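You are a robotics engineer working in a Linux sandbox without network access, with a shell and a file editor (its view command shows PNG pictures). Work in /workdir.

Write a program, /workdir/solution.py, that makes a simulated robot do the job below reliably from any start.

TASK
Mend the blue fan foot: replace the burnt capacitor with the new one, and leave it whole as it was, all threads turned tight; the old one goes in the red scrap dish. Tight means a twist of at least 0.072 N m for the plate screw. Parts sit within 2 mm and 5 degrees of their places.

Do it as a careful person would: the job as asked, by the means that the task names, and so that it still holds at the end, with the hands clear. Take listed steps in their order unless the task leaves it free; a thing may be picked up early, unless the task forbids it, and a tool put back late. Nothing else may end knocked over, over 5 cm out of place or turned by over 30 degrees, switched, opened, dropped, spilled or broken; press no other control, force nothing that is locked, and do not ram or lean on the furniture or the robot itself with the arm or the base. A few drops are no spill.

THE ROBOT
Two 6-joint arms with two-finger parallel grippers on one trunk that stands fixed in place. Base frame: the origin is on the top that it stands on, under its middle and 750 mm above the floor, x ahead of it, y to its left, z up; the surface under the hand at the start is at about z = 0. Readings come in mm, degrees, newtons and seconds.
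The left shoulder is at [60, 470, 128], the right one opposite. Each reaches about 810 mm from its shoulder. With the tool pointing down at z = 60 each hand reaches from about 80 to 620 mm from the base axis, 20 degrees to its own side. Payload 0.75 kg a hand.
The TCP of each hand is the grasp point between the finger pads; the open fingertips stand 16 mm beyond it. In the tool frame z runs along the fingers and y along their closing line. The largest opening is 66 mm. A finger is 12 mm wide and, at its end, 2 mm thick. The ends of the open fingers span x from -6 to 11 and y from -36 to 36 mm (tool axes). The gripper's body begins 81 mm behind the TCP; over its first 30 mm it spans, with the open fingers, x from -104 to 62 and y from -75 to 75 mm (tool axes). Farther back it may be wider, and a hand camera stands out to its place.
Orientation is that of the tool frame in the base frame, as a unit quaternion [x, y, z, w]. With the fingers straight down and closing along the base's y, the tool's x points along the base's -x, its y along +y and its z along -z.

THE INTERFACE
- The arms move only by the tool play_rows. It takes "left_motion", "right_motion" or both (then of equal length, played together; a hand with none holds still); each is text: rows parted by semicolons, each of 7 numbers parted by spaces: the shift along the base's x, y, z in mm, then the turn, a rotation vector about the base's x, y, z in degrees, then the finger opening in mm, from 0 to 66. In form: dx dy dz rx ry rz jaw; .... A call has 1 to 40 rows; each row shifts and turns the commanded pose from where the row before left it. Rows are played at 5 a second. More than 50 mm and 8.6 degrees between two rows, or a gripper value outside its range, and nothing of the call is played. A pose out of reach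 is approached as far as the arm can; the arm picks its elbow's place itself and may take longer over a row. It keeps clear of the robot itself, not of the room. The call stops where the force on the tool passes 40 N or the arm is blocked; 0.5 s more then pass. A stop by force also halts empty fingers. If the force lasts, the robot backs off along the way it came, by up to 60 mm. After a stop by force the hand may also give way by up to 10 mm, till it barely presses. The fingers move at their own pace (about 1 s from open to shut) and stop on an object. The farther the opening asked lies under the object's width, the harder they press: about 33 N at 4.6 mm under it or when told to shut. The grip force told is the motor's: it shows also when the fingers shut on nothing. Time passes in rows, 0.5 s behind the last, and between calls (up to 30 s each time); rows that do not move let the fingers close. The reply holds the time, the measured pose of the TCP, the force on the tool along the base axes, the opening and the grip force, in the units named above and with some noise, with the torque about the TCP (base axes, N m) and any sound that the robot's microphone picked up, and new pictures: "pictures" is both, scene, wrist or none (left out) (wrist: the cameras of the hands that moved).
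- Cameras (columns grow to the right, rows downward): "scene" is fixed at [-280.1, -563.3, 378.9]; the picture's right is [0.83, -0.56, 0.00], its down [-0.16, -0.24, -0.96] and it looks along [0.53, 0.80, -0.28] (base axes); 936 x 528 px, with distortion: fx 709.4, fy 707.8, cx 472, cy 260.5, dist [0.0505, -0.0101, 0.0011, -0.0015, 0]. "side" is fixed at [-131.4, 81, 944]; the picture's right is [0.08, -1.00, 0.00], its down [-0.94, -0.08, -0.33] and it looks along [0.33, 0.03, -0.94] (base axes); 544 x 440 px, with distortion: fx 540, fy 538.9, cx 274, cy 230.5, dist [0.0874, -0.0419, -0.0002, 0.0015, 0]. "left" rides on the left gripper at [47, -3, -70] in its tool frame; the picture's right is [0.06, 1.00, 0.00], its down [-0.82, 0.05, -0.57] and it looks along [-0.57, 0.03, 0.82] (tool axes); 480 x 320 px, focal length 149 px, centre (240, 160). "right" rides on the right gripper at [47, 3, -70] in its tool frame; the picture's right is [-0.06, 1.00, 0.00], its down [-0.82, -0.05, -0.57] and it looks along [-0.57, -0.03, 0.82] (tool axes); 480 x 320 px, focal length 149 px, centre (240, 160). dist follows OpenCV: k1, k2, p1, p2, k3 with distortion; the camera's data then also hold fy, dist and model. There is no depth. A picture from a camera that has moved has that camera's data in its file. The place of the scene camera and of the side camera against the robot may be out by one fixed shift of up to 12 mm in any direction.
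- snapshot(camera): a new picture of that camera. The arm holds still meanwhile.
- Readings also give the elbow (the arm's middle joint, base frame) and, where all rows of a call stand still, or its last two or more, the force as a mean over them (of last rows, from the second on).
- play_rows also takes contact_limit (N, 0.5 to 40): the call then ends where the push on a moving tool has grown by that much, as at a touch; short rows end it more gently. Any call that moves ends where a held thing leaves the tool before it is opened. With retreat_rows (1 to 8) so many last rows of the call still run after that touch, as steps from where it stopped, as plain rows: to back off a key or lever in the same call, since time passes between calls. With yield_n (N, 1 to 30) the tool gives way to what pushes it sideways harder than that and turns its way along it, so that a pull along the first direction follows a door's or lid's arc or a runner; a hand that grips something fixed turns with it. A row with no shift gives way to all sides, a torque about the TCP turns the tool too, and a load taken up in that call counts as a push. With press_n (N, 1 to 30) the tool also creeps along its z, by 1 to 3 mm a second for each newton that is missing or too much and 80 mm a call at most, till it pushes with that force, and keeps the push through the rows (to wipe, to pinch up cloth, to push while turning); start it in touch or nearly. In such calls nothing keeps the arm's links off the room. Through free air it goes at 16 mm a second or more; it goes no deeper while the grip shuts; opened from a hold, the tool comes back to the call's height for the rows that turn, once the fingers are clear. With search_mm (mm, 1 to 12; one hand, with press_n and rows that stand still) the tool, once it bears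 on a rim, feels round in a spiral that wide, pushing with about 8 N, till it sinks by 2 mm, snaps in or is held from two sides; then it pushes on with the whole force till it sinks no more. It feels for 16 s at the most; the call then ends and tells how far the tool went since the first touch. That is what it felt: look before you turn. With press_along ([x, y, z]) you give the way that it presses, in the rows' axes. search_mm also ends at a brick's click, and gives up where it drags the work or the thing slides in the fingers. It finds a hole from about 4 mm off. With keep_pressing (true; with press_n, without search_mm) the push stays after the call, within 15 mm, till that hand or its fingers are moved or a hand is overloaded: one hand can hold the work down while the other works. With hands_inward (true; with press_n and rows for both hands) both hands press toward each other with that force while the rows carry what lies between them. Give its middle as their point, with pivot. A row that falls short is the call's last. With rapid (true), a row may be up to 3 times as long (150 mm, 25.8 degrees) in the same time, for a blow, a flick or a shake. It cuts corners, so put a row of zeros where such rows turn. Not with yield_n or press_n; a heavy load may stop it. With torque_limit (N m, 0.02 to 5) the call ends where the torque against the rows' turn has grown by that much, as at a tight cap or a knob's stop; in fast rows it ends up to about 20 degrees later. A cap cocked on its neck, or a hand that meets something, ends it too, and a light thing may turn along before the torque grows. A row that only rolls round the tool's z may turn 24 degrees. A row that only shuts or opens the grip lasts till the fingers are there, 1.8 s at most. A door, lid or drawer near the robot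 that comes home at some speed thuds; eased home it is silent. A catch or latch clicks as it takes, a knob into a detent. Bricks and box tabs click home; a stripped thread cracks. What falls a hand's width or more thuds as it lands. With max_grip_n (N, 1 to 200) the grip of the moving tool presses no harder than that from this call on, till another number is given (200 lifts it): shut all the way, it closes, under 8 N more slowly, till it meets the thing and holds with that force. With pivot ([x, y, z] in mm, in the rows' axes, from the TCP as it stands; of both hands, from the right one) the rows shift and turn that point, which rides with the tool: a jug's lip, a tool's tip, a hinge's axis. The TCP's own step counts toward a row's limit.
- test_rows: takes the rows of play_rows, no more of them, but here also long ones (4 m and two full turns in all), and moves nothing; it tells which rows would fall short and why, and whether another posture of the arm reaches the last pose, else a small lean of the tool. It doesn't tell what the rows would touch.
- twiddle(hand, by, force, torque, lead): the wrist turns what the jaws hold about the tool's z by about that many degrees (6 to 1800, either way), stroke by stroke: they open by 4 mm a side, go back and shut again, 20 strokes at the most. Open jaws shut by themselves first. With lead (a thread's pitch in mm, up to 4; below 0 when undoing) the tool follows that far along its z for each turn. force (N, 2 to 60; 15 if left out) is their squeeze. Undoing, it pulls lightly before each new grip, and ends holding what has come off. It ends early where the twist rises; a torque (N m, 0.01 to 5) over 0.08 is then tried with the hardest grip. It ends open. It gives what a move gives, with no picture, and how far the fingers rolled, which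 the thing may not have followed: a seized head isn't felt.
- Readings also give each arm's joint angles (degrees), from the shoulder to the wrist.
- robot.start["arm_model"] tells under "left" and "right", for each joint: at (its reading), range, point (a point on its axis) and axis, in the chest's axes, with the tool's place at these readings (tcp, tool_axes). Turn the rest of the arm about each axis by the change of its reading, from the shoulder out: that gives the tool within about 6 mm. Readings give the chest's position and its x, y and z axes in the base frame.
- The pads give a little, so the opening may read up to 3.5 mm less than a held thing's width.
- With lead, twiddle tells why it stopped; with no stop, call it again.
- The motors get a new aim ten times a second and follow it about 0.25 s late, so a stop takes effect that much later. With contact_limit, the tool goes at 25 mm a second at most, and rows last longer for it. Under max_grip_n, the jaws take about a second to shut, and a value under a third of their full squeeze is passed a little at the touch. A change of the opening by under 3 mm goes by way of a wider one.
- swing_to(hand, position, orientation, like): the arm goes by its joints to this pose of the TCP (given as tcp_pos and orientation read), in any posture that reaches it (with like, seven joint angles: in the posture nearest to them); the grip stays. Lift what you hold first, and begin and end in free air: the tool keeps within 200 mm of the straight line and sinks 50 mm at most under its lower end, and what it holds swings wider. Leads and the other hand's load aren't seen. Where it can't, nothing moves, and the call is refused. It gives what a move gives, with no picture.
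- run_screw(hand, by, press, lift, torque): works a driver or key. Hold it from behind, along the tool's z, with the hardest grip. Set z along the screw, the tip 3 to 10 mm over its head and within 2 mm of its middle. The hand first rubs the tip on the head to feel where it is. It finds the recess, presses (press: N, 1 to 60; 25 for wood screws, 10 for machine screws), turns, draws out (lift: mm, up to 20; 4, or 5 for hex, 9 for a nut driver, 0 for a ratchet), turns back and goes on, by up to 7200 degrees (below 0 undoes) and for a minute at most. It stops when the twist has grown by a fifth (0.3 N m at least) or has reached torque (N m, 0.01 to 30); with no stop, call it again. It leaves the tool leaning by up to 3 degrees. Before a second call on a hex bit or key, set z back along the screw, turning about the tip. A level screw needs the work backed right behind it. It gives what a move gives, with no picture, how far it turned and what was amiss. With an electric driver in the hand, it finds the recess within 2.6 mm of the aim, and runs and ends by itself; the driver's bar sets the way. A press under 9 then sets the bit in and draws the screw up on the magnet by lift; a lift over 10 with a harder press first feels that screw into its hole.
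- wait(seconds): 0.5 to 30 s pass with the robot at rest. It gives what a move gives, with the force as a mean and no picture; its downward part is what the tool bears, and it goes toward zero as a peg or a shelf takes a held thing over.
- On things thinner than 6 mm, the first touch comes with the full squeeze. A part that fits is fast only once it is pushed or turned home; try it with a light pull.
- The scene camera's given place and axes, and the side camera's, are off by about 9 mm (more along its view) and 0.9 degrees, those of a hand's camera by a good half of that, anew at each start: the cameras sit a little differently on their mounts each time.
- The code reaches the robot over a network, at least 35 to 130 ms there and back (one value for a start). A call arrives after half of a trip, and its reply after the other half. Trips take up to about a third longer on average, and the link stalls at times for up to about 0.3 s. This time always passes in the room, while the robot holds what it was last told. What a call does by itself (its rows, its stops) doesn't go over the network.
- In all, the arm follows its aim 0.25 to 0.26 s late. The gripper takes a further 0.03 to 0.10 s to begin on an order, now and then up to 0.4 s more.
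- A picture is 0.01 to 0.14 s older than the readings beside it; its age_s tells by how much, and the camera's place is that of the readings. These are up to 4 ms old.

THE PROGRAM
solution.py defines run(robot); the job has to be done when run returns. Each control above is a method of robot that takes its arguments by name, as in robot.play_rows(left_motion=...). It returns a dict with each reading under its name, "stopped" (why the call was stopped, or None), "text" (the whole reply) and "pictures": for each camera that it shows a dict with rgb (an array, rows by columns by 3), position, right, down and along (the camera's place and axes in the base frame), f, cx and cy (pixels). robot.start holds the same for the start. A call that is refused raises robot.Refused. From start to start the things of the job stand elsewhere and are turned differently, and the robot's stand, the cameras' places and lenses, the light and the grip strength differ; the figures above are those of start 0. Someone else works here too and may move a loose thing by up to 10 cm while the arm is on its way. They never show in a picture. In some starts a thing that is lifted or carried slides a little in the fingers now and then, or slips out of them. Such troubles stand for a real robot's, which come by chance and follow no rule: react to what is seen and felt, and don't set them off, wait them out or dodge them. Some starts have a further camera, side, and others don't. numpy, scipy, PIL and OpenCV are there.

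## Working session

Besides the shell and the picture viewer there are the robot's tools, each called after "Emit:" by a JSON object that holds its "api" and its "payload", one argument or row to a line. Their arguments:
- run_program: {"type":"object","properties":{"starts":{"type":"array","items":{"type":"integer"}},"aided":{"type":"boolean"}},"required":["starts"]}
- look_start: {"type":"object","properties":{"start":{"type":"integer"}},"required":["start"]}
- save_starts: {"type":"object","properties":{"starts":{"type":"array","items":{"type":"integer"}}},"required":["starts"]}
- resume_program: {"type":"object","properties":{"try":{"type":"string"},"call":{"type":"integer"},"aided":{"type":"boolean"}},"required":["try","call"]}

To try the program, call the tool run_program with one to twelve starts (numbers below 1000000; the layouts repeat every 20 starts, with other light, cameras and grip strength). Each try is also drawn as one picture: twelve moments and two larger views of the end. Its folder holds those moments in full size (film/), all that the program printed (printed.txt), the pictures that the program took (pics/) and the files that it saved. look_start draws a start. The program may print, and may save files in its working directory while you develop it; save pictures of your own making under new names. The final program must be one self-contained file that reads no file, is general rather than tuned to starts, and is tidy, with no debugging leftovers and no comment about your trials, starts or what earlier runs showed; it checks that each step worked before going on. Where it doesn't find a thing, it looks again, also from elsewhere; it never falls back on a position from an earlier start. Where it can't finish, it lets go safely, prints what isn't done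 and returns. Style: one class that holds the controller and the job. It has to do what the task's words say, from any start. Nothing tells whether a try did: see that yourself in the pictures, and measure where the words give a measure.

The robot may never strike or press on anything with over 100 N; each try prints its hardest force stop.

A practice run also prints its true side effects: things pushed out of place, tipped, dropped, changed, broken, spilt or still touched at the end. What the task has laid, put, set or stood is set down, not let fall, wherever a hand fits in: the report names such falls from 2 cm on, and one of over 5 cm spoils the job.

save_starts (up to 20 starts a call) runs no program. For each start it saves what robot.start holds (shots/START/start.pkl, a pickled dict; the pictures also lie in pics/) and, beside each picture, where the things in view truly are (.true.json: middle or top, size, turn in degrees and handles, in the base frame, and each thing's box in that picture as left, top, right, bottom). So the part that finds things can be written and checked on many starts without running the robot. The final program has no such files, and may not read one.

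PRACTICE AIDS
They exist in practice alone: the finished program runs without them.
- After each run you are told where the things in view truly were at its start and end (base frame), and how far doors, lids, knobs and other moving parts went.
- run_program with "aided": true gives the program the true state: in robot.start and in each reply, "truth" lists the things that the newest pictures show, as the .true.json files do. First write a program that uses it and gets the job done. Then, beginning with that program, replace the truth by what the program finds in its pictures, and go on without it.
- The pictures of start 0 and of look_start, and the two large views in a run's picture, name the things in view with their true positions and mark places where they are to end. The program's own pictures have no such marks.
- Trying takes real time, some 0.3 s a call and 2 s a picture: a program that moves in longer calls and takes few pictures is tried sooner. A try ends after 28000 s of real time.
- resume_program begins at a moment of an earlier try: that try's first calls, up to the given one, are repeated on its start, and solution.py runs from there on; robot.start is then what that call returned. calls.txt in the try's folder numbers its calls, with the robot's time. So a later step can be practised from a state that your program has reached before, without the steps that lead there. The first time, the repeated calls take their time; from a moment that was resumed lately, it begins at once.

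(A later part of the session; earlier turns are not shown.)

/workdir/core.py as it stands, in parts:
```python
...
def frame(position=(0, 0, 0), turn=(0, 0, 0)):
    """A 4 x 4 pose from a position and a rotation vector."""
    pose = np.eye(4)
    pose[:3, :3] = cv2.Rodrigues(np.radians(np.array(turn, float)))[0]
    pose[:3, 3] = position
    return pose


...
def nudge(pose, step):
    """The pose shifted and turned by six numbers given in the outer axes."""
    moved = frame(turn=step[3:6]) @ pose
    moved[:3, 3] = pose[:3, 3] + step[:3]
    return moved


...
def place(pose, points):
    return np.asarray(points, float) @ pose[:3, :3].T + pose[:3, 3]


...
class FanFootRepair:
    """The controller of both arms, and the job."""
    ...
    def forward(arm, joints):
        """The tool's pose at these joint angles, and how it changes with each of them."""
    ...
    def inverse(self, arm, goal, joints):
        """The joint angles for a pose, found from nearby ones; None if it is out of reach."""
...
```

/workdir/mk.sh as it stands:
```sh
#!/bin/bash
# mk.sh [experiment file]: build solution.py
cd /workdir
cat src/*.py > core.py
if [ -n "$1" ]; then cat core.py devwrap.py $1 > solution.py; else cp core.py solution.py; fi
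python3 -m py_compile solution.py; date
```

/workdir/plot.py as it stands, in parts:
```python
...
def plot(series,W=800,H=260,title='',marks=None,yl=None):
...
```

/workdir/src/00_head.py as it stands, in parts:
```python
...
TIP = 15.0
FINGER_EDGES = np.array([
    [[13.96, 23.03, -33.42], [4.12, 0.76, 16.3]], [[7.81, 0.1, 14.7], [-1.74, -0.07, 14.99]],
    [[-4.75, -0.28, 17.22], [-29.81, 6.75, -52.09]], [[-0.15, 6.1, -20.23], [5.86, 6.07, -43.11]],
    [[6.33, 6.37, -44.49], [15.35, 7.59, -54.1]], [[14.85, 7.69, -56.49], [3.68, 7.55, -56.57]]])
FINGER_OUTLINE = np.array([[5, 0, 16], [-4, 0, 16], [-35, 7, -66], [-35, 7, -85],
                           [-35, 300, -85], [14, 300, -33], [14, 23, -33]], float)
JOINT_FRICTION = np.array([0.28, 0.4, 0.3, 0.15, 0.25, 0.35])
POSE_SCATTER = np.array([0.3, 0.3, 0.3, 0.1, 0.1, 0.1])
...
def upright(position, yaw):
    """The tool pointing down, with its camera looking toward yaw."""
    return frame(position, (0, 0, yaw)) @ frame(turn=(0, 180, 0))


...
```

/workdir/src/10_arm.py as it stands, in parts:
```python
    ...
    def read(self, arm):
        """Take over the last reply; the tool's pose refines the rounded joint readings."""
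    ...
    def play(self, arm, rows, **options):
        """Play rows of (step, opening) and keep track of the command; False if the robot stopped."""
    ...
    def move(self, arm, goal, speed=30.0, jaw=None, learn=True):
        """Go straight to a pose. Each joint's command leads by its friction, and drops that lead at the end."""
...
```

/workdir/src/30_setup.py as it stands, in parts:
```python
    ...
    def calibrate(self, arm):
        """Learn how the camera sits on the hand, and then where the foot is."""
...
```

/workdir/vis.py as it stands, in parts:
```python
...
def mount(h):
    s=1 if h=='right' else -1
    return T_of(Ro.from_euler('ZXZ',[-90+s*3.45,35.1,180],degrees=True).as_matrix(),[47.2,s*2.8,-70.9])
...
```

```bash
cd /workdir && cat src/20_sight.py src/30_setup.py src/40_screws.py src/90_tail.py devwrap.py e.py
```

```text
    # ------------------------------------------------------------------ sight

    def picture(self, arm):
        """A picture of the hand's camera, with the fingers masked and the colours balanced."""
        shot = self.robot.snapshot(camera=arm.name)["pictures"][arm.name]
        rgb = shot["rgb"].astype(np.float32)
        view = SimpleNamespace(f=shot["f"], centre=np.array([shot["cx"], shot["cy"]]) - 0.5, opening=arm.opening,
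                               light=rgb @ np.float32([0.299, 0.587, 0.114]), camera=self.pose(arm) @ arm.mount)
        fingers = np.zeros(view.light.shape, np.uint8)
        for side in (-1, 1):
            outline = project(view, arm.mount, (FINGER_OUTLINE + [0, arm.opening / 2, 0]) * [1, side, 1])
            cv2.fillPoly(fingers, [np.round(outline).astype(np.int32)], 1)
        view.free = np.pad(1 - cv2.dilate(fingers, np.ones((5, 5)))[3:-3, 3:-3], 3).astype(np.float32)
        core = cv2.erode(fingers, np.ones((9, 9))) > 0
        black = rgb[core & (view.light <= np.percentile(view.light[core], 70))].mean(0)
        colours = cv2.blur(rgb, (3, 3))[(view.free > 0) & (rgb.max(2) < 248)]
        ranked = colours[np.argsort(colours.sum(1))]
        white = np.median(ranked[int(0.8 * len(ranked)):int(0.97 * len(ranked))], axis=0)
        view.colour = cv2.GaussianBlur(np.maximum((rgb - black) / np.maximum(white - black, 10) * 125 + 25, 0),
                                       (0, 0), 0.7)
        red, _, blue = cv2.split(view.colour)
        view.blue = np.clip(((blue - red) / (blue + red + 80) - 0.09) / 0.08, 0, 1) * view.free
        return view

    @staticmethod
    def finger_edges(opening):
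        points, tangents = [], []
        counts = (20, 4, 30, 8, 10, 8) if opening > 40 else (20, 4, 30)
        for side in (-1, 1):
            for (first, last), count in zip(FINGER_EDGES, counts):
                margin = 0.25 if count == 4 else 0.1
                shares = np.linspace(margin, 1 - margin, count)[:, None]
                points.append((first + shares * (last - first) + [0, opening / 2, 0]) * [1, side, 1])
                tangents += [-side * (last - first) * [1, side, 1] / np.linalg.norm(last - first)] * count
        return np.vstack(points), np.array(tangents)

    def fit_mount(self, arm, views):
        """How the camera sits on the hand, from the edges of the fingers; and the share of edges that agree."""
        grid = np.arange(-21, 21.1, 1.5)
        shifts = np.stack(np.meshgrid(grid, grid, grid), -1).reshape(-1, 3)
        shifts = shifts[np.linalg.norm(shifts @ arm.mount[:3, :3] / [3, 3, 6], axis=1) < 4.5]
        edges, score = [(view, *self.finger_edges(view.opening)) for view in views], 0
        for view, points, tangents in edges:
            normals = 3 * edge_pixels(view, arm.mount, points, tangents)[1]
            pixels, image = project(view, arm.mount, points - shifts[:, None]), np.log(view.light + 15)
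            score = score + np.clip(sample(image, pixels + normals) - sample(image, pixels - normals), -0.5, 0.5).sum(1)
        x = np.r_[shifts[np.argmax(score)], 0, 0, 0]
        for reach in (6, 4, 3, 2, 2):
            seen = []
            for view, points, tangents in edges:
                pixels, normals = edge_pixels(view, nudge(arm.mount, x), points, tangents)
                found, slope = find_edges(view.light, pixels, normals, reach)
                seen.append(np.c_[points, found, normals][slope > 4])
            points, found, normals = np.split(np.vstack(seen), [3, 5], axis=1)
            x, misses, _ = robust_step(
                lambda s: ((project(views[0], nudge(arm.mount, s), points) - found) * normals).sum(1) * 6 / reach,
                x, np.diag(np.array([4, 4, 6, 0.2, 0.2, 0.2]) ** -2.0))
        return nudge(arm.mount, x), np.sum(abs(misses) < 1.5) / sum(len(e[1]) for e in edges)

    @staticmethod
    def find_foot(view):
        """Search a whole picture for the blue rim; gives the camera's rough pose in the work frame."""
        cell, half = 3.0, 34
        x, y = np.mgrid[-half:half + 1, -half:half + 1] * cell
        kernels = {}
        for yaw in range(-16, 17, 4):
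            local = abs(place(frame(turn=(0, 0, -yaw)), np.stack([x, y, 0 * x], -1))[..., :2]) - 50
            depth = np.linalg.norm(np.maximum(local, 0), axis=2) + np.minimum(local.max(2), 0) - 27.5
            ring, inside, outside = np.exp(-0.5 * (depth / 3) ** 2), abs(depth + 16) < 8, abs(depth - 18) < 7
            kernels[yaw] = np.float32(ring / ring.sum() - 0.5 * inside / inside.sum() - 0.5 * outside / outside.sum())
        x, y = np.mgrid[-30:420:cell, -330:380:cell]
        table, best = np.stack([x, y, np.full(x.shape, RIM_Z)], -1), (-np.inf, None)
        for rise, roll, pitch in np.mgrid[-10:11:10, -9:10:3, -9:10:3].reshape(3, -1).T:
            camera = nudge(view.camera, np.array([0, 0, rise, roll, pitch, 0.0]))
            pixels = project(view, camera, table).astype(np.float32)
            plan = cv2.remap(view.blue, pixels[..., 0], pixels[..., 1], cv2.INTER_LINEAR)
            for yaw, kernel in kernels.items():
                _, score, _, (j, i) = cv2.minMaxLoc(cv2.matchTemplate(plan, kernel, cv2.TM_CCORR))
                if score > best[0]:
                    foot = frame(table[i + half, j + half] * [1, 1, 0], (0, 0, yaw))
                    best = score, np.linalg.inv(foot) @ camera
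        return best[1]

    @staticmethod
    def fit_rim(view, camera, prior):
        """Fit the camera's pose to the rim. Gives the step to it, its information and the share of edges that agree."""
        outer, outward = rounded_square(80, 30, RIM_Z)
        tangents, middle, x = np.cross([0, 0, 1], outward), outer - 2.5 * outward, np.zeros(6)
        for reach in (14, 8, 4):
            guess, steps = nudge(camera, x), np.arange(-reach - 5, reach + 5.1, 0.5)
            blue = sample(view.blue, project(view, guess, middle[:, None] + steps[:, None] * outward[:, None]))
            ridge = (blue[:, 8:-12] + blue[:, 12:-8] - blue[:, :-20] - blue[:, 20:]) / 2
            found, normals = edge_pixels(view, guess, middle + steps[10 + ridge.argmax(1), None] * outward, tangents)
            good = (ridge.max(1) > 0.25) & (sample(view.free, found) > 0.99)
            x = robust_step(lambda s: ((project(view, nudge(camera, s), middle) - found) * normals).sum(1)[good]
                            * 4 / reach, x, prior)[0]
        points, off_rim = np.vstack([outer, outer - 5 * outward]), np.vstack([outward, -outward])
        tangents, is_outer = np.vstack([tangents, tangents]), np.arange(len(points)) < len(outer)
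        for reach in (2.5, 1.5, 1.5):
            guess = nudge(camera, x)
            pixels, normals = edge_pixels(view, guess, points, tangents)
            width = ((project(view, guess, points - 2.5 * off_rim) - pixels) * normals).sum(1, keepdims=True)
            normals *= np.sign(width)
            width = np.minimum(abs(width), 2.5)
            darker = sample(view.light, pixels + width * normals) < sample(view.light, pixels - 1.5 * normals)
            normals[darker & is_outer] *= -1
            found, slope = find_edges(view.light, pixels, normals, reach)
            visible = sample(view.free, pixels) > 0.99
            good = visible & (slope > 3)
            weight = (np.clip(slope / 15, 0.3, 1) * np.clip(width[:, 0] / 2, 0.3, 1))[good] * 5 / reach
            x, misses, information = robust_step(
                lambda s: ((project(view, nudge(camera, s), points) - found) * normals).sum(1)[good] * weight, x, prior)
        return x, information, np.sum(abs(misses / weight) < 0.75) / max(visible.sum(), 120)

    def look(self, arm):
        """Take a picture and correct the arm's offsets by the rim in it; view.agreed tells how well it fitted."""
        view = self.picture(arm)
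        tool = self.pose(arm)
        arm.doubt += np.diag([0.02, 0.01, 0.01, 0.02, 0.02, 0.05, 0.3, 0.3, 0.05]) ** 2
        lever = np.eye(6)
        lever[:3, 3:] = np.radians(np.cross(np.eye(3), view.camera[:3, 3] - tool[:3, 3])).T
        slopes = lever @ np.c_[self.forward(arm, arm.joints + arm.offsets[:6])[1], np.eye(6)[:, :3]]
        expected = slopes @ arm.doubt @ slopes.T + np.diag(POSE_SCATTER ** 2)
        step, information, view.agreed = self.fit_rim(view, view.camera, np.linalg.inv(expected + np.eye(6)))
        view.surprise = np.linalg.solve(lever, step)
        if view.agreed > 0.6:
            gain = arm.doubt @ slopes.T @ np.linalg.inv(expected + 6 * np.linalg.inv(information))
            arm.offsets += gain @ step
            arm.doubt -= gain @ slopes @ arm.doubt
            view.camera = self.pose(arm) @ arm.mount
        return view

    # ------------------------------------------------------------------ getting ready

    def park(self, arm):
        """Draw the hand up and back to its own side."""
        here = self.pose(arm)
        shoulder = arm.points[1] + arm.offsets[6:]
        out = here[:3, 3] - shoulder
        out = out * [1, 1, 0] * min(1.0, 440 / np.linalg.norm(out[:2]))
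        here[:3, 3] = (shoulder + out) * [1, 1, 0] + [0, 0, 275]
        self.move(arm, here, 40)
        self.move(arm, upright((shoulder[0] + 130, shoulder[1] - 130 * arm.side, 275), -60 * arm.side), 40)

    def calibrate(self, arm):
        """Learn how the camera sits on the hand, and then where the foot is."""
        yaw = -90 * arm.side
        self.move(arm, upright((170, 60 * arm.side, 265), yaw), 40, jaw=30)
        views = [self.picture(arm)]
        self.move(arm, upright((175, 0, 200), yaw), 40, jaw=66)
        views.append(self.picture(arm))
        arm.mount, agreed = self.fit_mount(arm, views)
        view = self.picture(arm)
        camera = self.find_foot(view)
        step, _, found = self.fit_rim(view, camera, np.diag(np.array([10, 10, 10, 3, 3, 3]) ** -2.0))
        print('mount', agreed, 'foot', found)
        tool = nudge(camera, step) @ np.linalg.inv(arm.mount)
        arm.offsets[6:8] = gap(tool, self.pose(arm))[:2]
        for _ in range(3):
            slopes = np.c_[self.forward(arm, arm.joints + arm.offsets[:6])[1], np.eye(6)[:, :3]]
            noise = np.diag([2, 2, 2, 0.5, 0.5, 0.5]) ** 2
            arm.offsets += arm.doubt @ slopes.T @ np.linalg.solve(slopes @ arm.doubt @ slopes.T + noise, gap(tool, self.pose(arm)))
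        for spot, turn in (((0, 0, 150), 0), ((0, 10 * arm.side, 130), 80), ((40, 30 * arm.side, 125), 0), ((0, 10 * arm.side, 110), 0)):
            self.move(arm, upright(spot, yaw + turn * arm.side))
            self.look(arm)

    # ------------------------------------------------------------------ the screws

    def roll_rows(self, arm, angle, jaw, pace=22.0):
        """Rows that only roll the wrist; above zero is the way that tightens."""
        count = int(abs(angle) / pace) + 1
        return [(np.r_[0, 0, 0, arm.command[:3, 2] * angle / count], jaw)] * count


def run(robot):
    FanFootRepair(robot).run()

# ---- development wrapper
import pickle, copy, time, os, traceback
np.set_printoptions(precision=2, suppress=True, linewidth=200, floatmode='fixed')
class Proxy:
    def __init__(s, robot):
        s.r=robot; s.start=robot.start; s.Refused=robot.Refused; s.log=[robot.start]; s.job=None; s.n=0; s.truth=robot.start.get('truth',[])
    def __getattr__(s, name):
        f=getattr(s.r,name)
        def call(**k):
            if s.job is not None: s.log[-1]['state']=s.job.state()
            rep=f(**k); s.n+=1
            rec=dict(rep); rec['call']=(name,k); rec['n']=s.n; s.log.append(rec)
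            if rep.get('truth'): s.truth=rep['truth']
            ex=[l for l in rep['text'].split('\n') if not l.startswith(('left_','right_','chest','t:','left joints','right joints','taken'))]
            if ex: print('  !',s.n,name,ex)
            return rep
        return call
class Dev(FanFootRepair):
    def __init__(s, robot, resume=None):
        p=Proxy(robot); super().__init__(p); p.job=s
        if resume:
            L=pickle.load(open(f'/workdir/runs/{resume[0]}/log.pkl','rb'))
            s.__dict__.update(pickle.loads([r for r in L if r.get('n')==resume[1]][0]['state'])); p.n=resume[1]; p.log[0]['n']=p.n
    def state(s): return pickle.dumps({k:v for k,v in s.__dict__.items() if k not in('robot','reply')})
    def save(s):
        s.robot.log[-1]['state']=s.state(); pickle.dump(s.robot.log,open('log.pkl','wb'))
    def show(s,arm,tag=''):
        P=s.pose(arm)
        print('#%d'%s.robot.n,tag,'t',s.reply['t'],P[:3,3],Rotation.from_matrix((P@frame(turn=(0,180,0)))[:3,:3]).as_euler('zxy',degrees=True),'F',arm.force,'Mz',arm.moment[2],'o',arm.opening)
    def true(s,*n): return [(t['name'][:9],*t['centre'],t.get('yaw'),t.get('tilt')) for t in s.robot.truth if any(k in t['name'] for k in n) and 'centre' in t]
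    def look(s,arm,*a,**k):
        v=super().look(arm,*a,**k); print('#%d'%s.robot.n,'look',arm.name,'%.2f'%v.agreed,v.surprise); return v
def run(robot):
    d=Dev(robot,globals().get('RESUME'))
    try: main(d)
    finally: d.save()
def main(d):
    d.park(d.right); d.park(d.left)
    for a in (d.left,d.right):
        d.calibrate(a); print(a.offsets)
        for p in ((55,55,85),(55,55,75),(-55,55,85),(-55,55,75),(-54,55,75),(0,0,100),(0,0,90)):
            g=upright(np.array(p)*[1,a.side,1],-90*a.side); E=[]
            for i in range(6):
                d.move(a,g); E.append(np.linalg.norm(gap(g,d.pose(a))[:3]))
            d.play(a,[(np.zeros(6),66)]*15)
            print(p,np.array(E),gap(g,d.pose(a)))
        print(a.lag.T)
        if a is d.left: d.park(a)
```

```bash
cd /workdir && cat runs/009_start0/printed.txt | head -60; ls tmp; cat plot.py | head -30
```

```text
mount 0.8805970149253731 foot 0.9732824427480916
#11 look left 0.94 [-0.40 -1.37  0.44  0.54  0.02  0.00]
#13 look left 0.87 [-3.38 -2.42 -0.70 -0.53  0.48 -0.21]
#15 look left 0.96 [ 2.53  0.28  0.27  0.23 -0.46  0.16]
#17 look left 0.93 [ 0.69  0.89 -0.18  0.17 -0.07  0.01]
[  -1.61    0.22   -0.37    2.49   -1.56   -1.77 -197.75  -24.70    0.62]
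(55, 55, 85) [1.69 1.26 0.62 0.92 2.10 1.69] [ 0.73  0.37 -1.80 -0.05 -0.26 -0.21]
(55, 55, 75) [3.31 1.29 0.66 0.74 1.02 0.84] [-0.26  0.27  0.59  0.19  0.01 -0.32]
(-55, 55, 85) [1.86 2.13 0.25 0.77 1.09 1.39] [ 0.16  1.36 -0.06  0.29 -0.12  0.33]
(-55, 55, 75) [1.17 0.49 0.91 0.54 0.21 0.48] [-0.50  0.07 -0.43  0.10 -0.15 -0.18]
(-54, 55, 75) [1.27 0.49 0.43 0.33 0.84 1.21] [-0.31  0.73 -1.31  0.16  0.05 -0.18]
(0, 0, 100) [2.24 2.04 2.56 1.02 0.95 0.83] [-0.28 -0.10  0.78 -0.10  0.08 -0.01]
(0, 0, 90) [0.78 1.58 1.93 1.32 1.27 0.59] [-0.18  0.51 -0.84  0.16  0.12 -0.02]
[[ 0.16 -0.30 -0.87 -0.54  0.08  0.29]
 [ 0.31  0.71  0.44  0.09  0.07  0.21]]
mount 0.8283582089552238 foot 0.9393063583815029
#75 look right 0.93 [ 0.81  1.55 -0.15 -0.55 -0.18 -0.01]
#77 look right 0.89 [-4.49  3.59  0.06  0.43  0.11  0.13]
#79 look right 0.96 [ 2.63  0.61  0.57 -0.34 -0.43  0.00]
#81 look right 0.91 [ 0.86 -0.83 -0.22 -0.22  0.02 -0.13]
[  -1.66    0.39   -0.61    1.34    1.86   -5.59 -190.89  -33.96   -0.08]
(55, 55, 85) [4.71 3.46 0.45 0.57 0.20 0.51] [-0.05  0.05 -0.65 -0.14  0.12 -0.38]
(55, 55, 75) [3.46 2.62 1.17 0.37 0.64 0.28] [-0.19 -0.22 -0.24 -0.05  0.15 -0.05]
(-55, 55, 85) [1.82 1.61 0.57 0.50 0.61 0.77] [ 0.30  0.25 -0.13 -0.00 -0.02  0.16]
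(-55, 55, 75) [1.14 1.42 0.60 0.52 1.49 2.67] [-0.43 -2.13 -1.36 -0.46  0.11 -0.01]
(-54, 55, 75) [1.01 0.86 0.84 1.02 1.06 0.31] [ 0.15  0.04 -0.00 -0.07 -0.10 -0.04]
(0, 0, 100) [1.39 2.58 3.16 2.04 1.90 1.58] [ 0.23 -0.63  1.40 -0.04  0.03 -0.02]
(0, 0, 90) [1.12 1.98 1.54 2.22 2.19 2.03] [ 0.45  0.61  1.23  0.28 -0.32 -0.07]
[[ 0.48 -0.32 -0.14 -1.35 -0.87  0.87]
 [ 0.32  0.83  0.47  0.11  0.15  0.14]]
a1.py
a2.py
a3.py
a4.py
a5.py
a6.py
cal.pkl
fing.pkl
fing.py
m.png
m2.png
tab.py
import numpy as np,cv2
COL=[(0,0,220),(0,150,0),(220,0,0),(0,150,220),(180,0,180),(150,150,0),(0,0,0)]
def plot(series,W=800,H=260,title='',marks=None,yl=None):
    im=np.full((H,W,3),255,np.uint8)
    xs=np.concatenate([s[0] for s in series]);ys=np.concatenate([s[1] for s in series])
    x0,x1=xs.min(),xs.max();y0,y1=yl or (np.nanmin(ys),np.nanmax(ys)+1e-9)
    f=lambda x,y:(int(40+(x-x0)/(x1-x0+1e-9)*(W-50)),int(H-15-(y-y0)/(y1-y0)*(H-30)))
    st=10**np.floor(np.log10((y1-y0)/3));st*=1 if (y1-y0)/st<10 else 2 if (y1-y0)/st<20 else 5
    for y in np.arange(np.ceil(y0/st)*st,y1,st):
        cv2.line(im,f(x0,y),f(x1,y),(220,220,220));cv2.putText(im,'%g'%round(y,4),(0,f(x0,y)[1]+4),0,.35,(0,0,0))
    for x,t in marks or []:
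        cv2.line(im,f(x,y0),f(x,y1),(200,200,200));cv2.putText(im,str(t),(f(x,y0)[0],H-2),0,.35,(0,0,0))
    for k,(x,y) in enumerate(series):
        P=[f(a,b) for a,b in zip(x,y) if np.isfinite(b)]
        cv2.polylines(im,[np.array(P)],False,COL[k%7],1,cv2.LINE_AA)
        for p in P: cv2.circle(im,p,1,COL[k%7],-1)
    cv2.putText(im,title,(45,12),0,.45,(0,0,0))
    return im
```

```bash
cd /workdir && cat > tmp/a1.py <<'E'
import pickle,sys,numpy as np
sys.path.insert(0,'/workdir')
from core import *
np.set_printoptions(precision=2, suppress=True, linewidth=220, floatmode='fixed')
L=pickle.load(open(f'runs/{sys.argv[1]}/log.pkl','rb'))
class R: start=L[0]
j=FanFootRepair(R)
a,b=int(sys.argv[2]),int(sys.argv[3])
prev=None
for r in L[a:b]:
    if r['call'][0]!='play_rows': print(r['n'],r['call'][0]); continue
    st=pickle.loads(r['state']); nm='left' if 'left_motion' in r['call'][1] else 'right'
    arm=st[nm]
    qc=j.inverse(arm,arm.command,arm.joints)
    rows=np.array([[float(v) for v in x.split()] for x in r['call'][1][nm+'_motion'].split(';')])
    pk=j.inverse(arm,nudge(arm.command,-rows[-1,:6]),arm.joints)
    print(r['n'],r['t'],len(rows),'dq',(arm.joints-prev) if prev is not None else '', 'peak-q',pk-arm.joints,'cmd-q',qc-arm.joints)
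    prev=arm.joints
E
python3 tmp/a1.py 009_start0 16 60
```

```text
16 32.5 8 dq  peak-q [ 0.58  0.26 -0.68 -0.87 -0.19  0.75] cmd-q [ 0.23 -0.15 -0.43 -0.79 -0.06  0.50]
17 snapshot
18 35.0 9 dq [-8.79 -2.08  9.01 -0.17 -6.79 -8.80] peak-q [ 0.04 -0.75 -0.43 -0.85  0.14  0.58] cmd-q [ 0.41 -0.32 -0.66 -0.74  0.29  0.89]
19 36.6 4 dq [ 0.22 -0.01 -0.07 -0.13  0.45  0.72] peak-q [ 0.60 -0.75 -0.85 -0.76  0.06  0.66] cmd-q [ 0.26 -0.31 -0.64 -0.65 -0.07  0.40]
20 38.0 4 dq [ 0.01  0.01 -0.04  0.11 -0.27 -0.32] peak-q [ 0.24 -0.33 -0.90 -0.74  0.01  0.44] cmd-q [ 0.24 -0.33 -0.67 -0.74  0.10  0.68]
21 39.4 4 dq [ 0.00 -0.03 -0.01 -0.19  0.28  0.40] peak-q [ 0.24 -0.75 -0.92 -0.66 -0.09  0.55] cmd-q [ 0.24 -0.31 -0.68 -0.54 -0.13  0.41]
22 40.8 4 dq [ 0.02 -0.01 -0.27  0.39 -0.18  0.02] peak-q [ 0.22 -0.30 -0.68 -0.77 -0.01  0.24] cmd-q [ 0.22 -0.30 -0.43 -0.88 -0.01  0.35]
23 42.2 4 dq [-0.02 -0.02 -0.02 -0.06  0.50 -0.00] peak-q [-0.10 -0.28 -0.10 -0.96 -0.50  0.16] cmd-q [ 0.24 -0.28 -0.33 -0.96 -0.50  0.30]
24 45.9 15 dq [-0.01  0.00 -0.09 -0.00  0.03 -0.00] peak-q [ 0.25 -0.29 -0.24 -0.96 -0.53  0.30] cmd-q [ 0.25 -0.29 -0.24 -0.96 -0.53  0.30]
25 47.9 7 dq [ 0.02  0.44  1.10 -0.20 -2.09 -0.19] peak-q [ 0.22  0.42  0.06 -0.87 -0.11  0.28] cmd-q [ 0.22 -0.02 -0.27 -0.83 -0.11  0.44]
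26 49.9 7 dq [-0.06  0.08  0.38 -0.12 -0.04 -0.00] peak-q [-0.08  0.57 -0.24 -0.76 -0.10  0.61] cmd-q [ 0.27  0.03 -0.59 -0.71 -0.09  0.45]
27 51.3 4 dq [ 0.03  0.13  0.02  0.13 -0.20 -0.07] peak-q [ 0.60  0.57 -1.01 -0.77  0.08  0.71] cmd-q [ 0.26 -0.02 -0.68 -0.80  0.09  0.54]
28 52.7 4 dq [-0.01  0.17 -0.43  0.18  0.48 -0.13] peak-q [ 0.27  0.44 -0.71 -1.03 -0.33  0.90] cmd-q [ 0.27 -0.16 -0.33 -1.00 -0.33  0.71]
29 54.1 4 dq [-0.03 -0.02  0.13 -0.34 -0.40 -0.02] peak-q [ 0.30 -0.77 -0.05 -0.81 -0.06  1.03] cmd-q [ 0.30 -0.18 -0.38 -0.74 -0.06  0.81]
30 55.5 4 dq [ 0.02 -0.09  0.26  0.10 -0.29  0.49] peak-q [ 0.62 -0.73 -0.25 -0.74  0.26  0.64] cmd-q [ 0.27 -0.12 -0.61 -0.79  0.26  0.41]
31 59.1 15 dq [-0.03  0.01 -0.04  0.11  0.07  0.00] peak-q [ 0.31 -0.13 -0.57 -0.90  0.18  0.41] cmd-q [ 0.31 -0.13 -0.57 -0.90  0.18  0.41]
32 61.7 10 dq [14.35 -7.06  8.19 -0.25 -1.08 14.40] peak-q [ 0.62 -0.70  0.09 -0.68 -0.07  0.44] cmd-q [ 0.27 -0.08 -0.25 -0.63 -0.14  0.22]
33 63.1 4 dq [ 0.06 -0.01  0.59 -0.05 -0.22 -0.12] peak-q [ 0.21  0.55 -0.45 -0.48 -0.03  0.05] cmd-q [ 0.21 -0.06 -0.79 -0.54  0.04  0.27]
34 64.5 4 dq [-0.03  0.04 -0.34  0.22  0.11 -0.08] peak-q [-0.10  0.56 -1.07 -0.50  0.05 -0.06] cmd-q [ 0.24 -0.05 -0.74 -0.57 -0.02  0.17]
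35 65.9 4 dq [-0.07 -0.03 -0.09  0.02  0.12 -0.09] peak-q [-0.06 -0.02 -0.66 -0.58 -0.23 -0.05] cmd-q [ 0.29 -0.02 -0.66 -0.58 -0.17  0.20]
36 67.3 4 dq [ 0.03  0.01 -0.03  0.19 -0.15 -0.60] peak-q [ 0.63  0.59 -0.30 -0.77 -0.18  0.53] cmd-q [ 0.28 -0.03 -0.63 -0.77 -0.09  0.78]
37 68.7 4 dq [ 0.01  0.10  0.02 -0.02 -0.26  0.10] peak-q [ 0.28  0.51 -0.26 -0.82  0.07  1.09] cmd-q [ 0.28 -0.11 -0.60 -0.75  0.16  0.88]
38 72.3 15 dq [-0.02 -0.00 -0.02  0.02  0.02  0.02] peak-q [ 0.30 -0.11 -0.59 -0.77  0.14  0.86] cmd-q [ 0.30 -0.11 -0.59 -0.77  0.14  0.86]
39 74.3 7 dq [ 0.05  0.62  0.98 -0.34 -1.47  0.90] peak-q [ 0.61  0.65 -0.23 -0.63 -0.11  0.51] cmd-q [ 0.26  0.03 -0.59 -0.52 -0.04  0.16]
40 75.8 4 dq [-0.00  0.23 -0.02  0.19  0.07 -0.62] peak-q [ 0.26  0.45 -0.18 -0.57 -0.19  0.35] cmd-q [ 0.26 -0.17 -0.55 -0.67 -0.12  0.65]
41 77.2 4 dq [ 0.00 -0.12  0.02 -0.00 -0.22  0.22] peak-q [ 0.25 -0.71 -0.16 -0.78 -0.03  0.76] cmd-q [ 0.25 -0.10 -0.53 -0.69  0.05  0.50]
42 78.5 4 dq [ 0.02  0.02  0.07 -0.30  0.17 -0.00] peak-q [ 0.23 -0.12 -0.19 -0.51 -0.01  0.22] cmd-q [ 0.23 -0.12 -0.57 -0.41 -0.08  0.48]
43 80.0 4 dq [-0.02 -0.05  0.00  0.21 -0.05 -0.10] peak-q [-0.10 -0.69 -0.56 -0.48 -0.10  0.30] cmd-q [ 0.25 -0.07 -0.56 -0.55 -0.05  0.56]
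44 81.3 4 dq [-0.17 -0.01  0.02  0.23  0.00 -0.01] peak-q [ 0.05  0.56 -0.58 -0.69 -0.05  0.84] cmd-q [ 0.41 -0.05 -0.58 -0.76 -0.05  0.58]
45 84.9 15 dq [-0.01 -0.01 -0.03 -0.00 -0.00 -0.00] peak-q [ 0.41 -0.04 -0.55 -0.76 -0.05  0.59] cmd-q [ 0.41 -0.04 -0.55 -0.76 -0.05  0.59]
46 86.3 4 dq [ 0.01 -0.01 -0.07  0.04 -0.08 -0.16] peak-q [ 0.32  0.63 -0.90 -0.90  0.04  0.36] cmd-q [ 0.32  0.02 -0.53 -0.86  0.04  0.63]
47 87.7 4 dq [-0.01  0.03  0.16 -0.33 -0.03 -0.04] peak-q [ 0.33  0.65 -0.30 -0.70  0.13  0.95] cmd-q [ 0.33  0.02 -0.66 -0.61  0.07  0.69]
48 89.1 4 dq [ 0.01 -0.01 -0.00 -0.03 -0.02  0.38] peak-q [ 0.32  0.69 -1.04 -0.48  0.22  0.63] cmd-q [ 0.32  0.05 -0.70 -0.55  0.14  0.35]
49 90.5 4 dq [-0.00  0.00  0.01  0.22  0.01 -0.45] peak-q [ 0.32  0.72 -1.12 -0.63  0.28  0.46] cmd-q [ 0.32  0.07 -0.75 -0.72  0.18  0.71]
50 92.0 4 dq [-0.01  0.28 -0.29 -0.23  0.39  0.38] peak-q [ 0.33  0.47 -0.89 -0.61 -0.05  0.61] cmd-q [ 0.33 -0.18 -0.51 -0.53 -0.16  0.40]
51 93.5 4 dq [ 0.00 -0.24  0.00  0.13 -0.18 -0.02] peak-q [ 0.33 -0.64 -0.10 -0.55 -0.16  0.18] cmd-q [ 0.33 -0.01 -0.46 -0.61 -0.07  0.35]
52 97.1 15 dq [-0.00 -0.04 -0.01 -0.02 -0.01  0.00] peak-q [ 0.33  0.03 -0.45 -0.59 -0.07  0.35] cmd-q [ 0.33  0.03 -0.45 -0.59 -0.07  0.35]
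53 99.5 9 dq [ -5.10  10.49 -20.70   0.02  10.79  -5.30] peak-q [ 0.02  0.43 -1.06 -0.56 -0.07  0.30] cmd-q [ 0.35 -0.20 -0.67 -0.62 -0.17  0.51]
54 100.9 4 dq [ 0.19  0.01 -0.30 -0.03 -0.38  0.20] peak-q [ 0.51 -0.86 -0.79 -0.59  0.07  0.53] cmd-q [ 0.18 -0.24 -0.39 -0.59  0.17  0.32]
55 102.3 4 dq [-0.14 -0.03  0.41 -0.01  0.21 -0.21] peak-q [-0.10 -0.98 -0.26 -0.51  0.23  0.21] cmd-q [ 0.21 -0.35 -0.65 -0.57  0.14  0.41]
56 103.7 4 dq [-0.02 -0.00 -0.26  0.12 -0.02  0.13] peak-q [ 0.23 -1.05 -0.85 -0.60  0.17  0.49] cmd-q [ 0.23 -0.41 -0.50 -0.67  0.17  0.30]
57 105.1 4 dq [ 0.03 -0.02  0.02 -0.19  0.00 -0.03] peak-q [ 0.20 -1.10 -0.15 -0.57  0.26  0.13] cmd-q [ 0.20 -0.45 -0.50 -0.51  0.16  0.30]
58 106.5 4 dq [-0.01 -0.02  0.01 -0.00  0.05 -0.00] peak-q [ 0.21 -1.14 -0.15 -0.43  0.22  0.10] cmd-q [ 0.21 -0.48 -0.49 -0.46  0.12  0.29]
59 110.1 15 dq [-0.00 -0.02  0.03  0.00 -0.05  0.00] peak-q [ 0.21 -0.46 -0.53 -0.46  0.18  0.29] cmd-q [ 0.21 -0.46 -0.53 -0.46  0.18  0.29]
```

```bash
cd /workdir && cat > tmp/a2.py <<'E'
import pickle,sys,numpy as np
sys.path.insert(0,'/workdir')
from core import *
np.set_printoptions(precision=2, suppress=True, linewidth=220, floatmode='fixed')
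L=pickle.load(open(f'runs/{sys.argv[1]}/log.pkl','rb'))
last=L[0]
for r in L:
    if 'left_tcp_pos' in r: last=r
    for nm in ('left','right'):
        if nm in r['pictures']:
            p=r['pictures'][nm]; C=np.eye(4); C[:3,:3]=np.array([p['right'],p['down'],p['along']]).T; C[:3,3]=p['position']
            T=frame(last[nm+'_tcp_pos']); T[:3,:3]=Rotation.from_quat(last[nm+'_orientation']).as_matrix()
            M=np.linalg.inv(T)@C
            print(r.get('n'),nm,M[:3,3],Rotation.from_matrix(M[:3,:3]).as_euler('ZXZ',degrees=True),p.get('age_s'),[k for k in r if k not in('pictures',)][:6] if 0 else '')
st=pickle.loads(L[-1]['state'])
for nm in ('left','right'): M=st[nm].mount; print(M[:3,3],Rotation.from_matrix(M[:3,:3]).as_euler('ZXZ',degrees=True))
print(L[11]['text'])
E
python3 tmp/a2.py 009_start0; cat tmp/a5.py | head -60
```

```text
None left [ 46.53  -3.52 -70.59] [-93.41  35.10 179.93] 0.026 
None right [ 48.18   2.76 -70.79] [ -86.64   35.05 -179.98] 0.046 
6 left [ 46.41  -2.27 -70.61] [-93.42  35.07 179.92] 0.028 
8 left [ 46.51  -2.07 -70.86] [ -93.40   35.11 -179.95] 0.027 
9 left [ 46.51  -2.07 -70.86] [ -93.39   35.11 -179.96] 0.025 
11 left [ 46.79  -1.66 -71.10] [-93.34  35.07 179.99] 0.024 
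13 left [ 46.48  -3.58 -70.57] [-93.43  35.06 179.96] 0.041 
15 left [ 46.62  -1.96 -70.61] [ -93.56   35.14 -179.90] 0.025 
17 left [ 46.39  -2.02 -70.69] [-93.38  35.11 179.99] 0.037 
70 right [ 47.40   3.87 -70.83] [ -86.54   35.11 -179.98] 0.028 
72 right [ 47.21   3.91 -71.19] [-86.49  35.03 179.96] 0.037 
73 right [ 47.21   3.91 -71.29] [-86.50  35.03 179.96] 0.042 
75 right [ 47.50   3.66 -70.85] [-86.51  35.16 179.92] 0.024 
77 right [ 48.31   3.45 -71.03] [ -86.77   35.13 -179.67] 0.021 
79 right [ 47.35   3.77 -70.91] [ -86.67   35.15 -179.91] 0.028 
81 right [ 47.30   3.96 -70.76] [-86.56  35.12 179.99] 0.038 
[ 47.81   3.91 -67.14] [ -94.59   35.51 -178.75]
[ 42.22   3.42 -69.86] [ -86.33   34.86 -179.74]
taken
import sys;sys.path.insert(0,'.')
from vis import *
from plot import plot
import pickle
np.set_printoptions(precision=2,suppress=True,linewidth=160,floatmode='fixed')
D=pickle.load(open('tmp/cal.pkl','rb'));ims=[]
for (st,h),O in D.items():
    A=[];B=[];Ws=[];fe=[]
    for q,Tr,Tc,M,H,m,F in O:
        Tm,J,ax,P=fk(m,q);Tt=Tc@np.linalg.inv(M);e=diff(Tt,Tr);fe.append(diff(Tm,Tr))
        K=np.eye(6);K[:3,3:]=np.radians(np.cross(np.eye(3),Tt[:3,3]-Tc[:3,3])).T
        C=K@np.linalg.inv(H)@K.T+np.diag([.3,.3,.3,.1,.1,.1])**2
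        R=Tt[:3,:3];G=np.zeros((6,6));G[:3,:3]=R;G[3:,3:]=R
        A.append(np.c_[J,np.eye(6)[:,:3],G[:,[0,1,3,4]]]);B.append(e);Ws.append(np.linalg.cholesky(np.linalg.inv(C)).T)
    A,B,Ws=map(np.array,(A,B,Ws))
    x,r,_=solve(lambda x:np.einsum('nij,nj->ni',Ws,A@x-B).ravel()/3,np.zeros(13),np.array([3]*6+[3]*3+[2,2,1,1])*3)
    E=B-A@x;print(st,h,x[:6],x[6:9],x[9:],E.std(0),np.abs(fe).max(0)[:3])
    if h=='right': ims.append(np.hstack([plot([(np.arange(len(E)),E[:,k]) for k in range(3)],W=600,H=200),plot([(np.arange(len(E)),E[:,k]) for k in range(3,6)],W=600,H=200)]))
cv2.imwrite('tmp/m2.png',np.vstack(ims))
```

```bash
cd /workdir && python3 tmp/a5.py; ls runs; cat tmp/a6.py | head -50
```

```text
0 right [-0.49  0.02 -0.08  1.37  1.74 -4.49] [ 5.26 -1.46 -0.47] [ 2.01 -0.00 -0.07  0.02] [0.79 0.38 0.55 0.26 0.45 0.10] [0.52 0.41 0.56]
0 left [-0.86 -0.31  0.08  2.62 -1.56 -1.00] [-5.12  1.72 -1.05] [ 1.93 -0.10 -0.09  0.18] [0.57 0.41 0.53 0.25 0.23 0.11] [0.42 0.43 0.50]
3 right [ 0.21  0.07  0.15 -0.57  0.29  3.65] [ 1.43  0.32 -0.51] [ 1.73  0.17  0.14 -0.31] [0.55 0.54 1.10 0.39 0.35 0.14] [0.52 0.34 0.74]
3 left [-0.54 -0.12  0.15  1.43  3.09 -3.84] [10.17  1.43  0.44] [ 2.09 -0.01  0.06  0.07] [0.64 0.50 0.50 0.27 0.50 0.11] [0.67 0.48 0.48]
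4 right [-0.88  0.14  0.12  2.98  0.84 -0.65] [ 3.30 -2.52  0.19] [ 1.95 -0.10 -0.11 -0.26] [1.69 1.05 2.71 0.50 0.72 0.14] [0.44 0.45 0.66]
4 left [ 1.31  0.50 -0.16 -3.90  0.17  0.13] [ 0.80 -2.56 -0.29] [ 1.72 -0.12 -0.03  0.05] [0.74 0.52 0.71 0.29 0.33 0.12] [0.51 0.42 0.46]
7 right [ 0.55  0.03 -0.20 -1.53 -0.86  2.87] [-3.57  0.36 -0.84] [ 1.87  0.15 -0.05  0.02] [0.52 0.41 0.50 0.21 0.22 0.11] [0.70 0.38 0.85]
7 left [-0.29  0.03  0.35  1.29 -1.33  0.61] [-2.65  0.69 -0.76] [ 1.85 -0.00 -0.02 -0.12] [0.63 0.42 0.72 0.27 0.33 0.10] [0.46 0.59 0.42]
002_start1
003_start0
004_start0
004_start1
004_start18
004_start4
005_start0
005_start3
005_start4
005_start7
006_start0
007_start0
008_start0
009_start0
009_start4
009_start8
import sys;sys.path.insert(0,'.')
from vis import *
import pickle
np.set_printoptions(precision=2,suppress=True,linewidth=160,floatmode='fixed')
L=pickle.load(open('runs/006_start0/log.pkl','rb'));m=L[0]['arm_model']['right']
i0=[i for i,r in enumerate(L) if 'pulse' in r][0]
J=fk(m,L[i0-1]['right_joint angles'])[1];T0=tool_T(L[i0-1],'right')
for r in L[i0-1:i0+36]:
    e=diff(tool_T(r,'right'),T0)
    tau=np.degrees(J[:3]).T@r['right_force']/1000+J[3:].T@r['right_moment']
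    print(r.get('pulse'),np.linalg.solve(J,e),tau)
```

```bash
cd /workdir && grep -n "13.96\|FINGER\|SEG" vis.py | head; cat exp5.py; cat runs/008_start0/printed.txt | tail -40
```

```text
60:FINGER=np.array([[15.86,23.03,-33.42,6.02,.76,16.3],[9.71,.1,14.7,.16,-.07,14.99],[-2.85,-.28,17.22,-27.91,6.75,-52.09],[1.75,6.1,-20.23,7.76,6.07,-43.11],[8.23,6.37,-44.49,17.25,7.59,-54.1],[16.75,7.69,-56.49,5.58,7.55,-56.57]]).reshape(-1,2,3)-[1.9,0,0]
61:def finger_pts(o,SEG=None):
64:        for k,((a,b),n) in enumerate(zip(FINGER if SEG is None else SEG,[20,4,30,8,10,8])):
def run(robot):
    d=Dev(robot)
    try:
        h='right'
        c=Cal(d,h);c.M,c.F,c.x,c.H,c.b=pickle.load(open('/workdir/runs/006_start0/cal.pkl','rb'))
        d.step(h,jaw=20,still=2);c.show()
        for i in range(7): d.step(h,(0,0,-1.5),still=3);c.show()
        r=d.step(h,jaw=0,still=4,pictures='wrist');c.show('shut')
        for k in range(2):
            r=d.got(robot.twiddle(hand=h,by=-200,force=40,lead=-0.7));c.show('tw');print(extra(r))
            r=d.step(h,pictures='wrist');print(things(r,'plate screw'))
    finally:
        d.save()
 t 93.9 [ 56.1  -55.14  71.13] [89.84  0.74 -0.14] F [0.1, 0.2, 0.6] M [-0.02, 0.02, 0.0] o 20.3 0.1 None
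 t 95.3 [ 56.3  -54.85  70.92] [89.76  0.82 -0.06] F [0.3, 1.3, 0.4] M [-0.06, 0.03, 0.02] o 20.3 0.1 None
 t 96.7 [ 56.51 -54.85  69.42] [89.67  0.9  -0.15] F [0.9, 1.3, 1.1] M [-0.05, 0.03, 0.03] o 20.3 0.1 None
 t 98.1 [ 56.51 -54.94  69.02] [89.67  0.9  -0.15] F [0.5, 2.0, 0.6] M [0.03, -0.02, 0.03] o 20.3 0.2 None
 t 99.5 [ 56.72 -54.25  68.7 ] [89.66  1.14 -0.24] F [0.7, -0.3, 1.3] M [-0.01, 0.0, 0.02] o 20.3 0.1 None
 t 100.9 [ 56.63 -53.85  68.08] [89.74  1.3  -0.25] F [0.2, 1.0, 0.8] M [-0.01, 0.02, 0.03] o 20.3 0.0 None
 t 102.3 [ 56.73 -53.85  66.89] [89.66  1.14 -0.25] F [0.7, -0.4, 1.5] M [-0.04, 0.02, 0.05] o 20.3 0.0 None
 t 103.7 [ 56.94 -53.55  65.68] [89.65  1.22 -0.33] F [0.0, 0.1, 1.3] M [-0.03, 0.02, 0.0] o 20.3 0.1 None
shut t 105.5 [ 55.07 -52.77  65.27] [89.65  1.29 -0.43] F [0.3, 1.4, 6.9] M [-0.14, 0.12, 0.02] o 7.8 33.6 None
tw t 128.2 [ 54.11 -57.39  65.93] [109.08   1.81   0.47] F [0.4, 0.2, -0.1] M [-0.04, -0.01, -0.05] o 14.9 0.1 None
['fingers rolled: -200.0', 'strokes: 3']
[('plate screw', [131.0, 84.0, 47.0], -90.0, 0), ('plate screw', [241.0, 84.0, 47.0], -90.0, 0), ('plate screw', [130.0, -26.0, 47.0], -90.0, 0), ('plate screw', [240.0, -26.0, 47.0], 108.0, 0)]
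tw t 151.9 [ 54.29 -59.52  65.65] [128.14   2.52   0.96] F [0.1, -0.3, 0.3] M [-0.02, -0.01, -0.02] o 14.9 0.1 None
['fingers rolled: -200.0', 'strokes: 3']
[('plate screw', [131.0, 84.0, 47.0], -90.0, 0), ('plate screw', [241.0, 84.0, 47.0], -90.0, 0), ('plate screw', [130.0, -26.0, 47.0], -90.0, 0), ('plate screw', [240.0, -26.0, 48.0], -53.0, 0)]
```

```bash
cd /workdir && cat > tmp/a1.py <<'E'
import pickle,sys,numpy as np
sys.path.insert(0,'/workdir')
from core import *
from plot import plot
np.set_printoptions(precision=2, suppress=True, linewidth=220, floatmode='fixed')
L=pickle.load(open(f'runs/{sys.argv[1]}/log.pkl','rb'))
class R: start=L[0]
j=FanFootRepair(R)
print(place(np.linalg.inv(j.left.tool),j.left.points[-1]), j.left.tool[:3,:3].T@j.left.axes[-1], j.left.limits)
a,b=int(sys.argv[2]),int(sys.argv[3])
X=[];Y=[]
for r in L[a:b]:
    if r['call'][0]!='play_rows': continue
    st=pickle.loads(r['state']); nm='left' if 'left_motion' in r['call'][1] else 'right'
    arm=st[nm]
    qc=j.inverse(arm,arm.command,arm.joints)
    J=j.forward(arm,arm.joints)[1]
    tau=np.degrees(J[:3]).T@arm.force/1000+J[3:].T@arm.moment
    X.append(qc-arm.joints);Y.append(-tau)
X=np.array(X);Y=np.array(Y)
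ims=[]
for k in range(6):
    p=np.polyfit(X[:,k],Y[:,k],1); print(k,p,np.corrcoef(X[:,k],Y[:,k])[0,1],(Y[:,k]-np.polyval(p,X[:,k])).std())
    ims.append(plot([(np.arange(len(X)),X[:,k]-X[:,k].mean()),(np.arange(len(X)),Y[:,k])],W=600,H=200,title=str(k)))
cv2.imwrite('tmp/m.png',np.vstack([np.hstack(ims[i:i+2]) for i in (0,2,4)]))
E
python3 tmp/a1.py 009_start0 18 67
```

```text
[ -0.05   0.07 -95.02] [-0.00  0.00 -1.00] [[-175.00  175.00]
 [-104.00   70.00]
 [   2.00  178.00]
 [-175.00  175.00]
 [-105.00  126.00]
 [-175.00  175.00]]
0 [ 0.17 -0.08] 0.05253315489208539 0.20040123137410973
1 [ 0.10 -0.13] 0.055288187418892194 0.27395267192904127
2 [0.63 0.30] 0.2526259067791475 0.4095991135559519
3 [-0.02 -0.04] -0.03332533964495729 0.09703517656807548
4 [0.71 0.04] 0.5161786599915501 0.19707534523645157
5 [ 0.00 -0.00] 0.004109747216017423 0.024264965857095228
```

View /workdir/tmp/m.png

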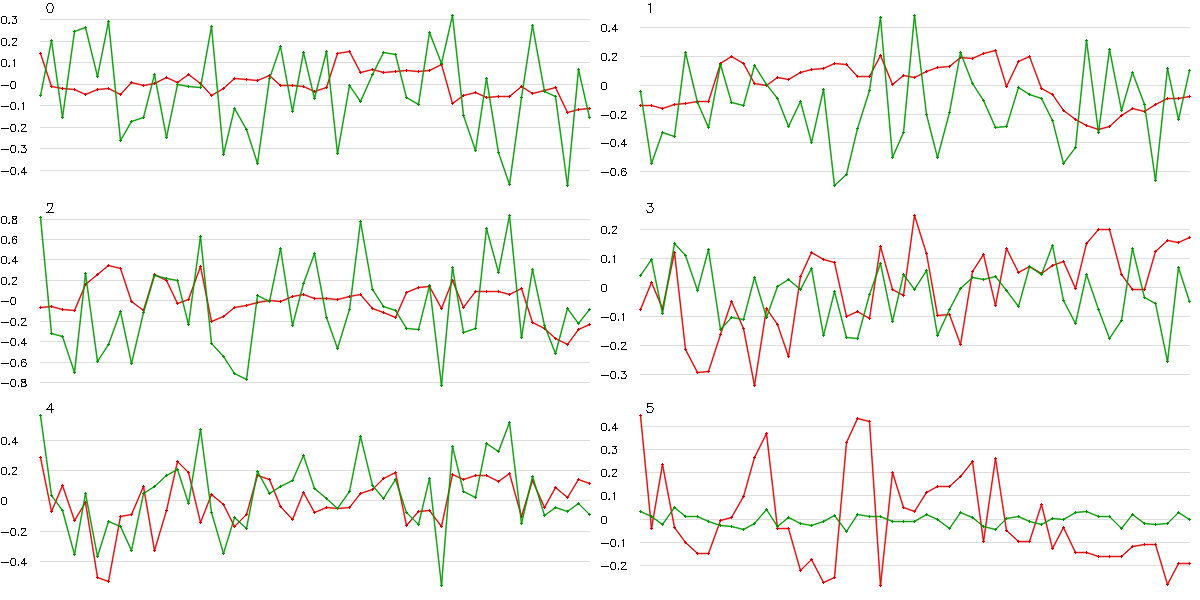

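```bash
cd /workdir && python3 - <<'E'
import re
s=open('src/00_head.py').read()
a=s.index('FINGER_EDGES = '); b=s.index('JOINT_FRICTION')
s=s[:a]+'''FINGER_EDGES = np.array([
    [[17.76, 23.03, -33.42], [7.92, 0.76, 16.3]], [[11.61, 0.1, 14.7], [2.06, -0.07, 14.99]],
    [[-0.95, -0.28, 17.22], [-26.01, 6.75, -52.09]], [[3.65, 6.1, -20.23], [9.66, 6.07, -43.11]],
    [[10.13, 6.37, -44.49], [19.15, 7.59, -54.1]], [[18.65, 7.69, -56.49], [7.48, 7.55, -56.57]]])
FINGER_OUTLINE = np.array([[9, 0, 16], [0, 0, 16], [-31, 7, -66], [-31, 7, -85],
                           [-31, 300, -85], [18, 300, -33], [18, 23, -33]], float)
'''+s[b:]
open('src/00_head.py','w').write(s)
s=open('src/30_setup.py').read()
s=s.replace("(((0, 0, 150), 0), ((0, 10 * arm.side, 130), 80), ((40, 30 * arm.side, 125), 0), ((0, 10 * arm.side, 110), 0))",
"(((0, 20 * arm.side, 140), 0), ((0, 20 * arm.side, 130), 80), ((40, 40 * arm.side, 125), 0), ((0, 15 * arm.side, 110), 0))")
s=s.replace("        print('mount', agreed, 'foot', found)\n","")
open('src/30_setup.py','w').write(s)
s=open('devwrap.py').read()
s=s.replace("import pickle, copy, time, os, traceback","import pickle, copy, time, os, traceback\ndef dbg(*a):\n    with open('dbg.txt','a') as f: print(*a,file=f)")
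s=s.replace("print('#","dbg('#").replace("print('  !'","dbg('  !'")
open('devwrap.py','w').write(s)
E
cat > e.py <<'E'
def main(d):
    a=d.right
    d.calibrate(a); dbg(a.offsets,a.mount[:3,3])
    g=upright((55,-55,100),90)
    d.move(a,g); d.move(a,g)
    def t(tag,rows,n):
        for i in range(n):
            q=a.joints.copy(); t0=d.reply['t']
            d.play(a,[(np.array(r,float),66) for r in rows]); dbg(tag,'%.1f'%(d.reply['t']-t0),a.joints-q,d.inverse(a,a.command,a.joints)-a.joints)
    t('zero',[[0]*6],3)
    t('tiny',[[0.001,0,0,0,0,0]],6)
    t('tiny4',[[0.001,0,0,0,0,0]]*4,6)
    t('pm.5',[[0.5,0,0,0,0,0],[-0.5,0,0,0,0,0]],6)
    t('rpm.2',[[0,0,0,0,0,0.2],[0,0,0,0,0,-0.2]],6)
    t('x.3',[[0.3,0,0,0,0,0]],10)
    t('rz.1',[[0,0,0,0,0,0.1]],10)
    for i in range(5):
        q=a.joints.copy(); d.reply=d.robot.wait(seconds=0.5); d.read(a); dbg('wait',a.joints-q)
E
./mk.sh e.py
```

```text
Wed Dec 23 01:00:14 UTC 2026
```

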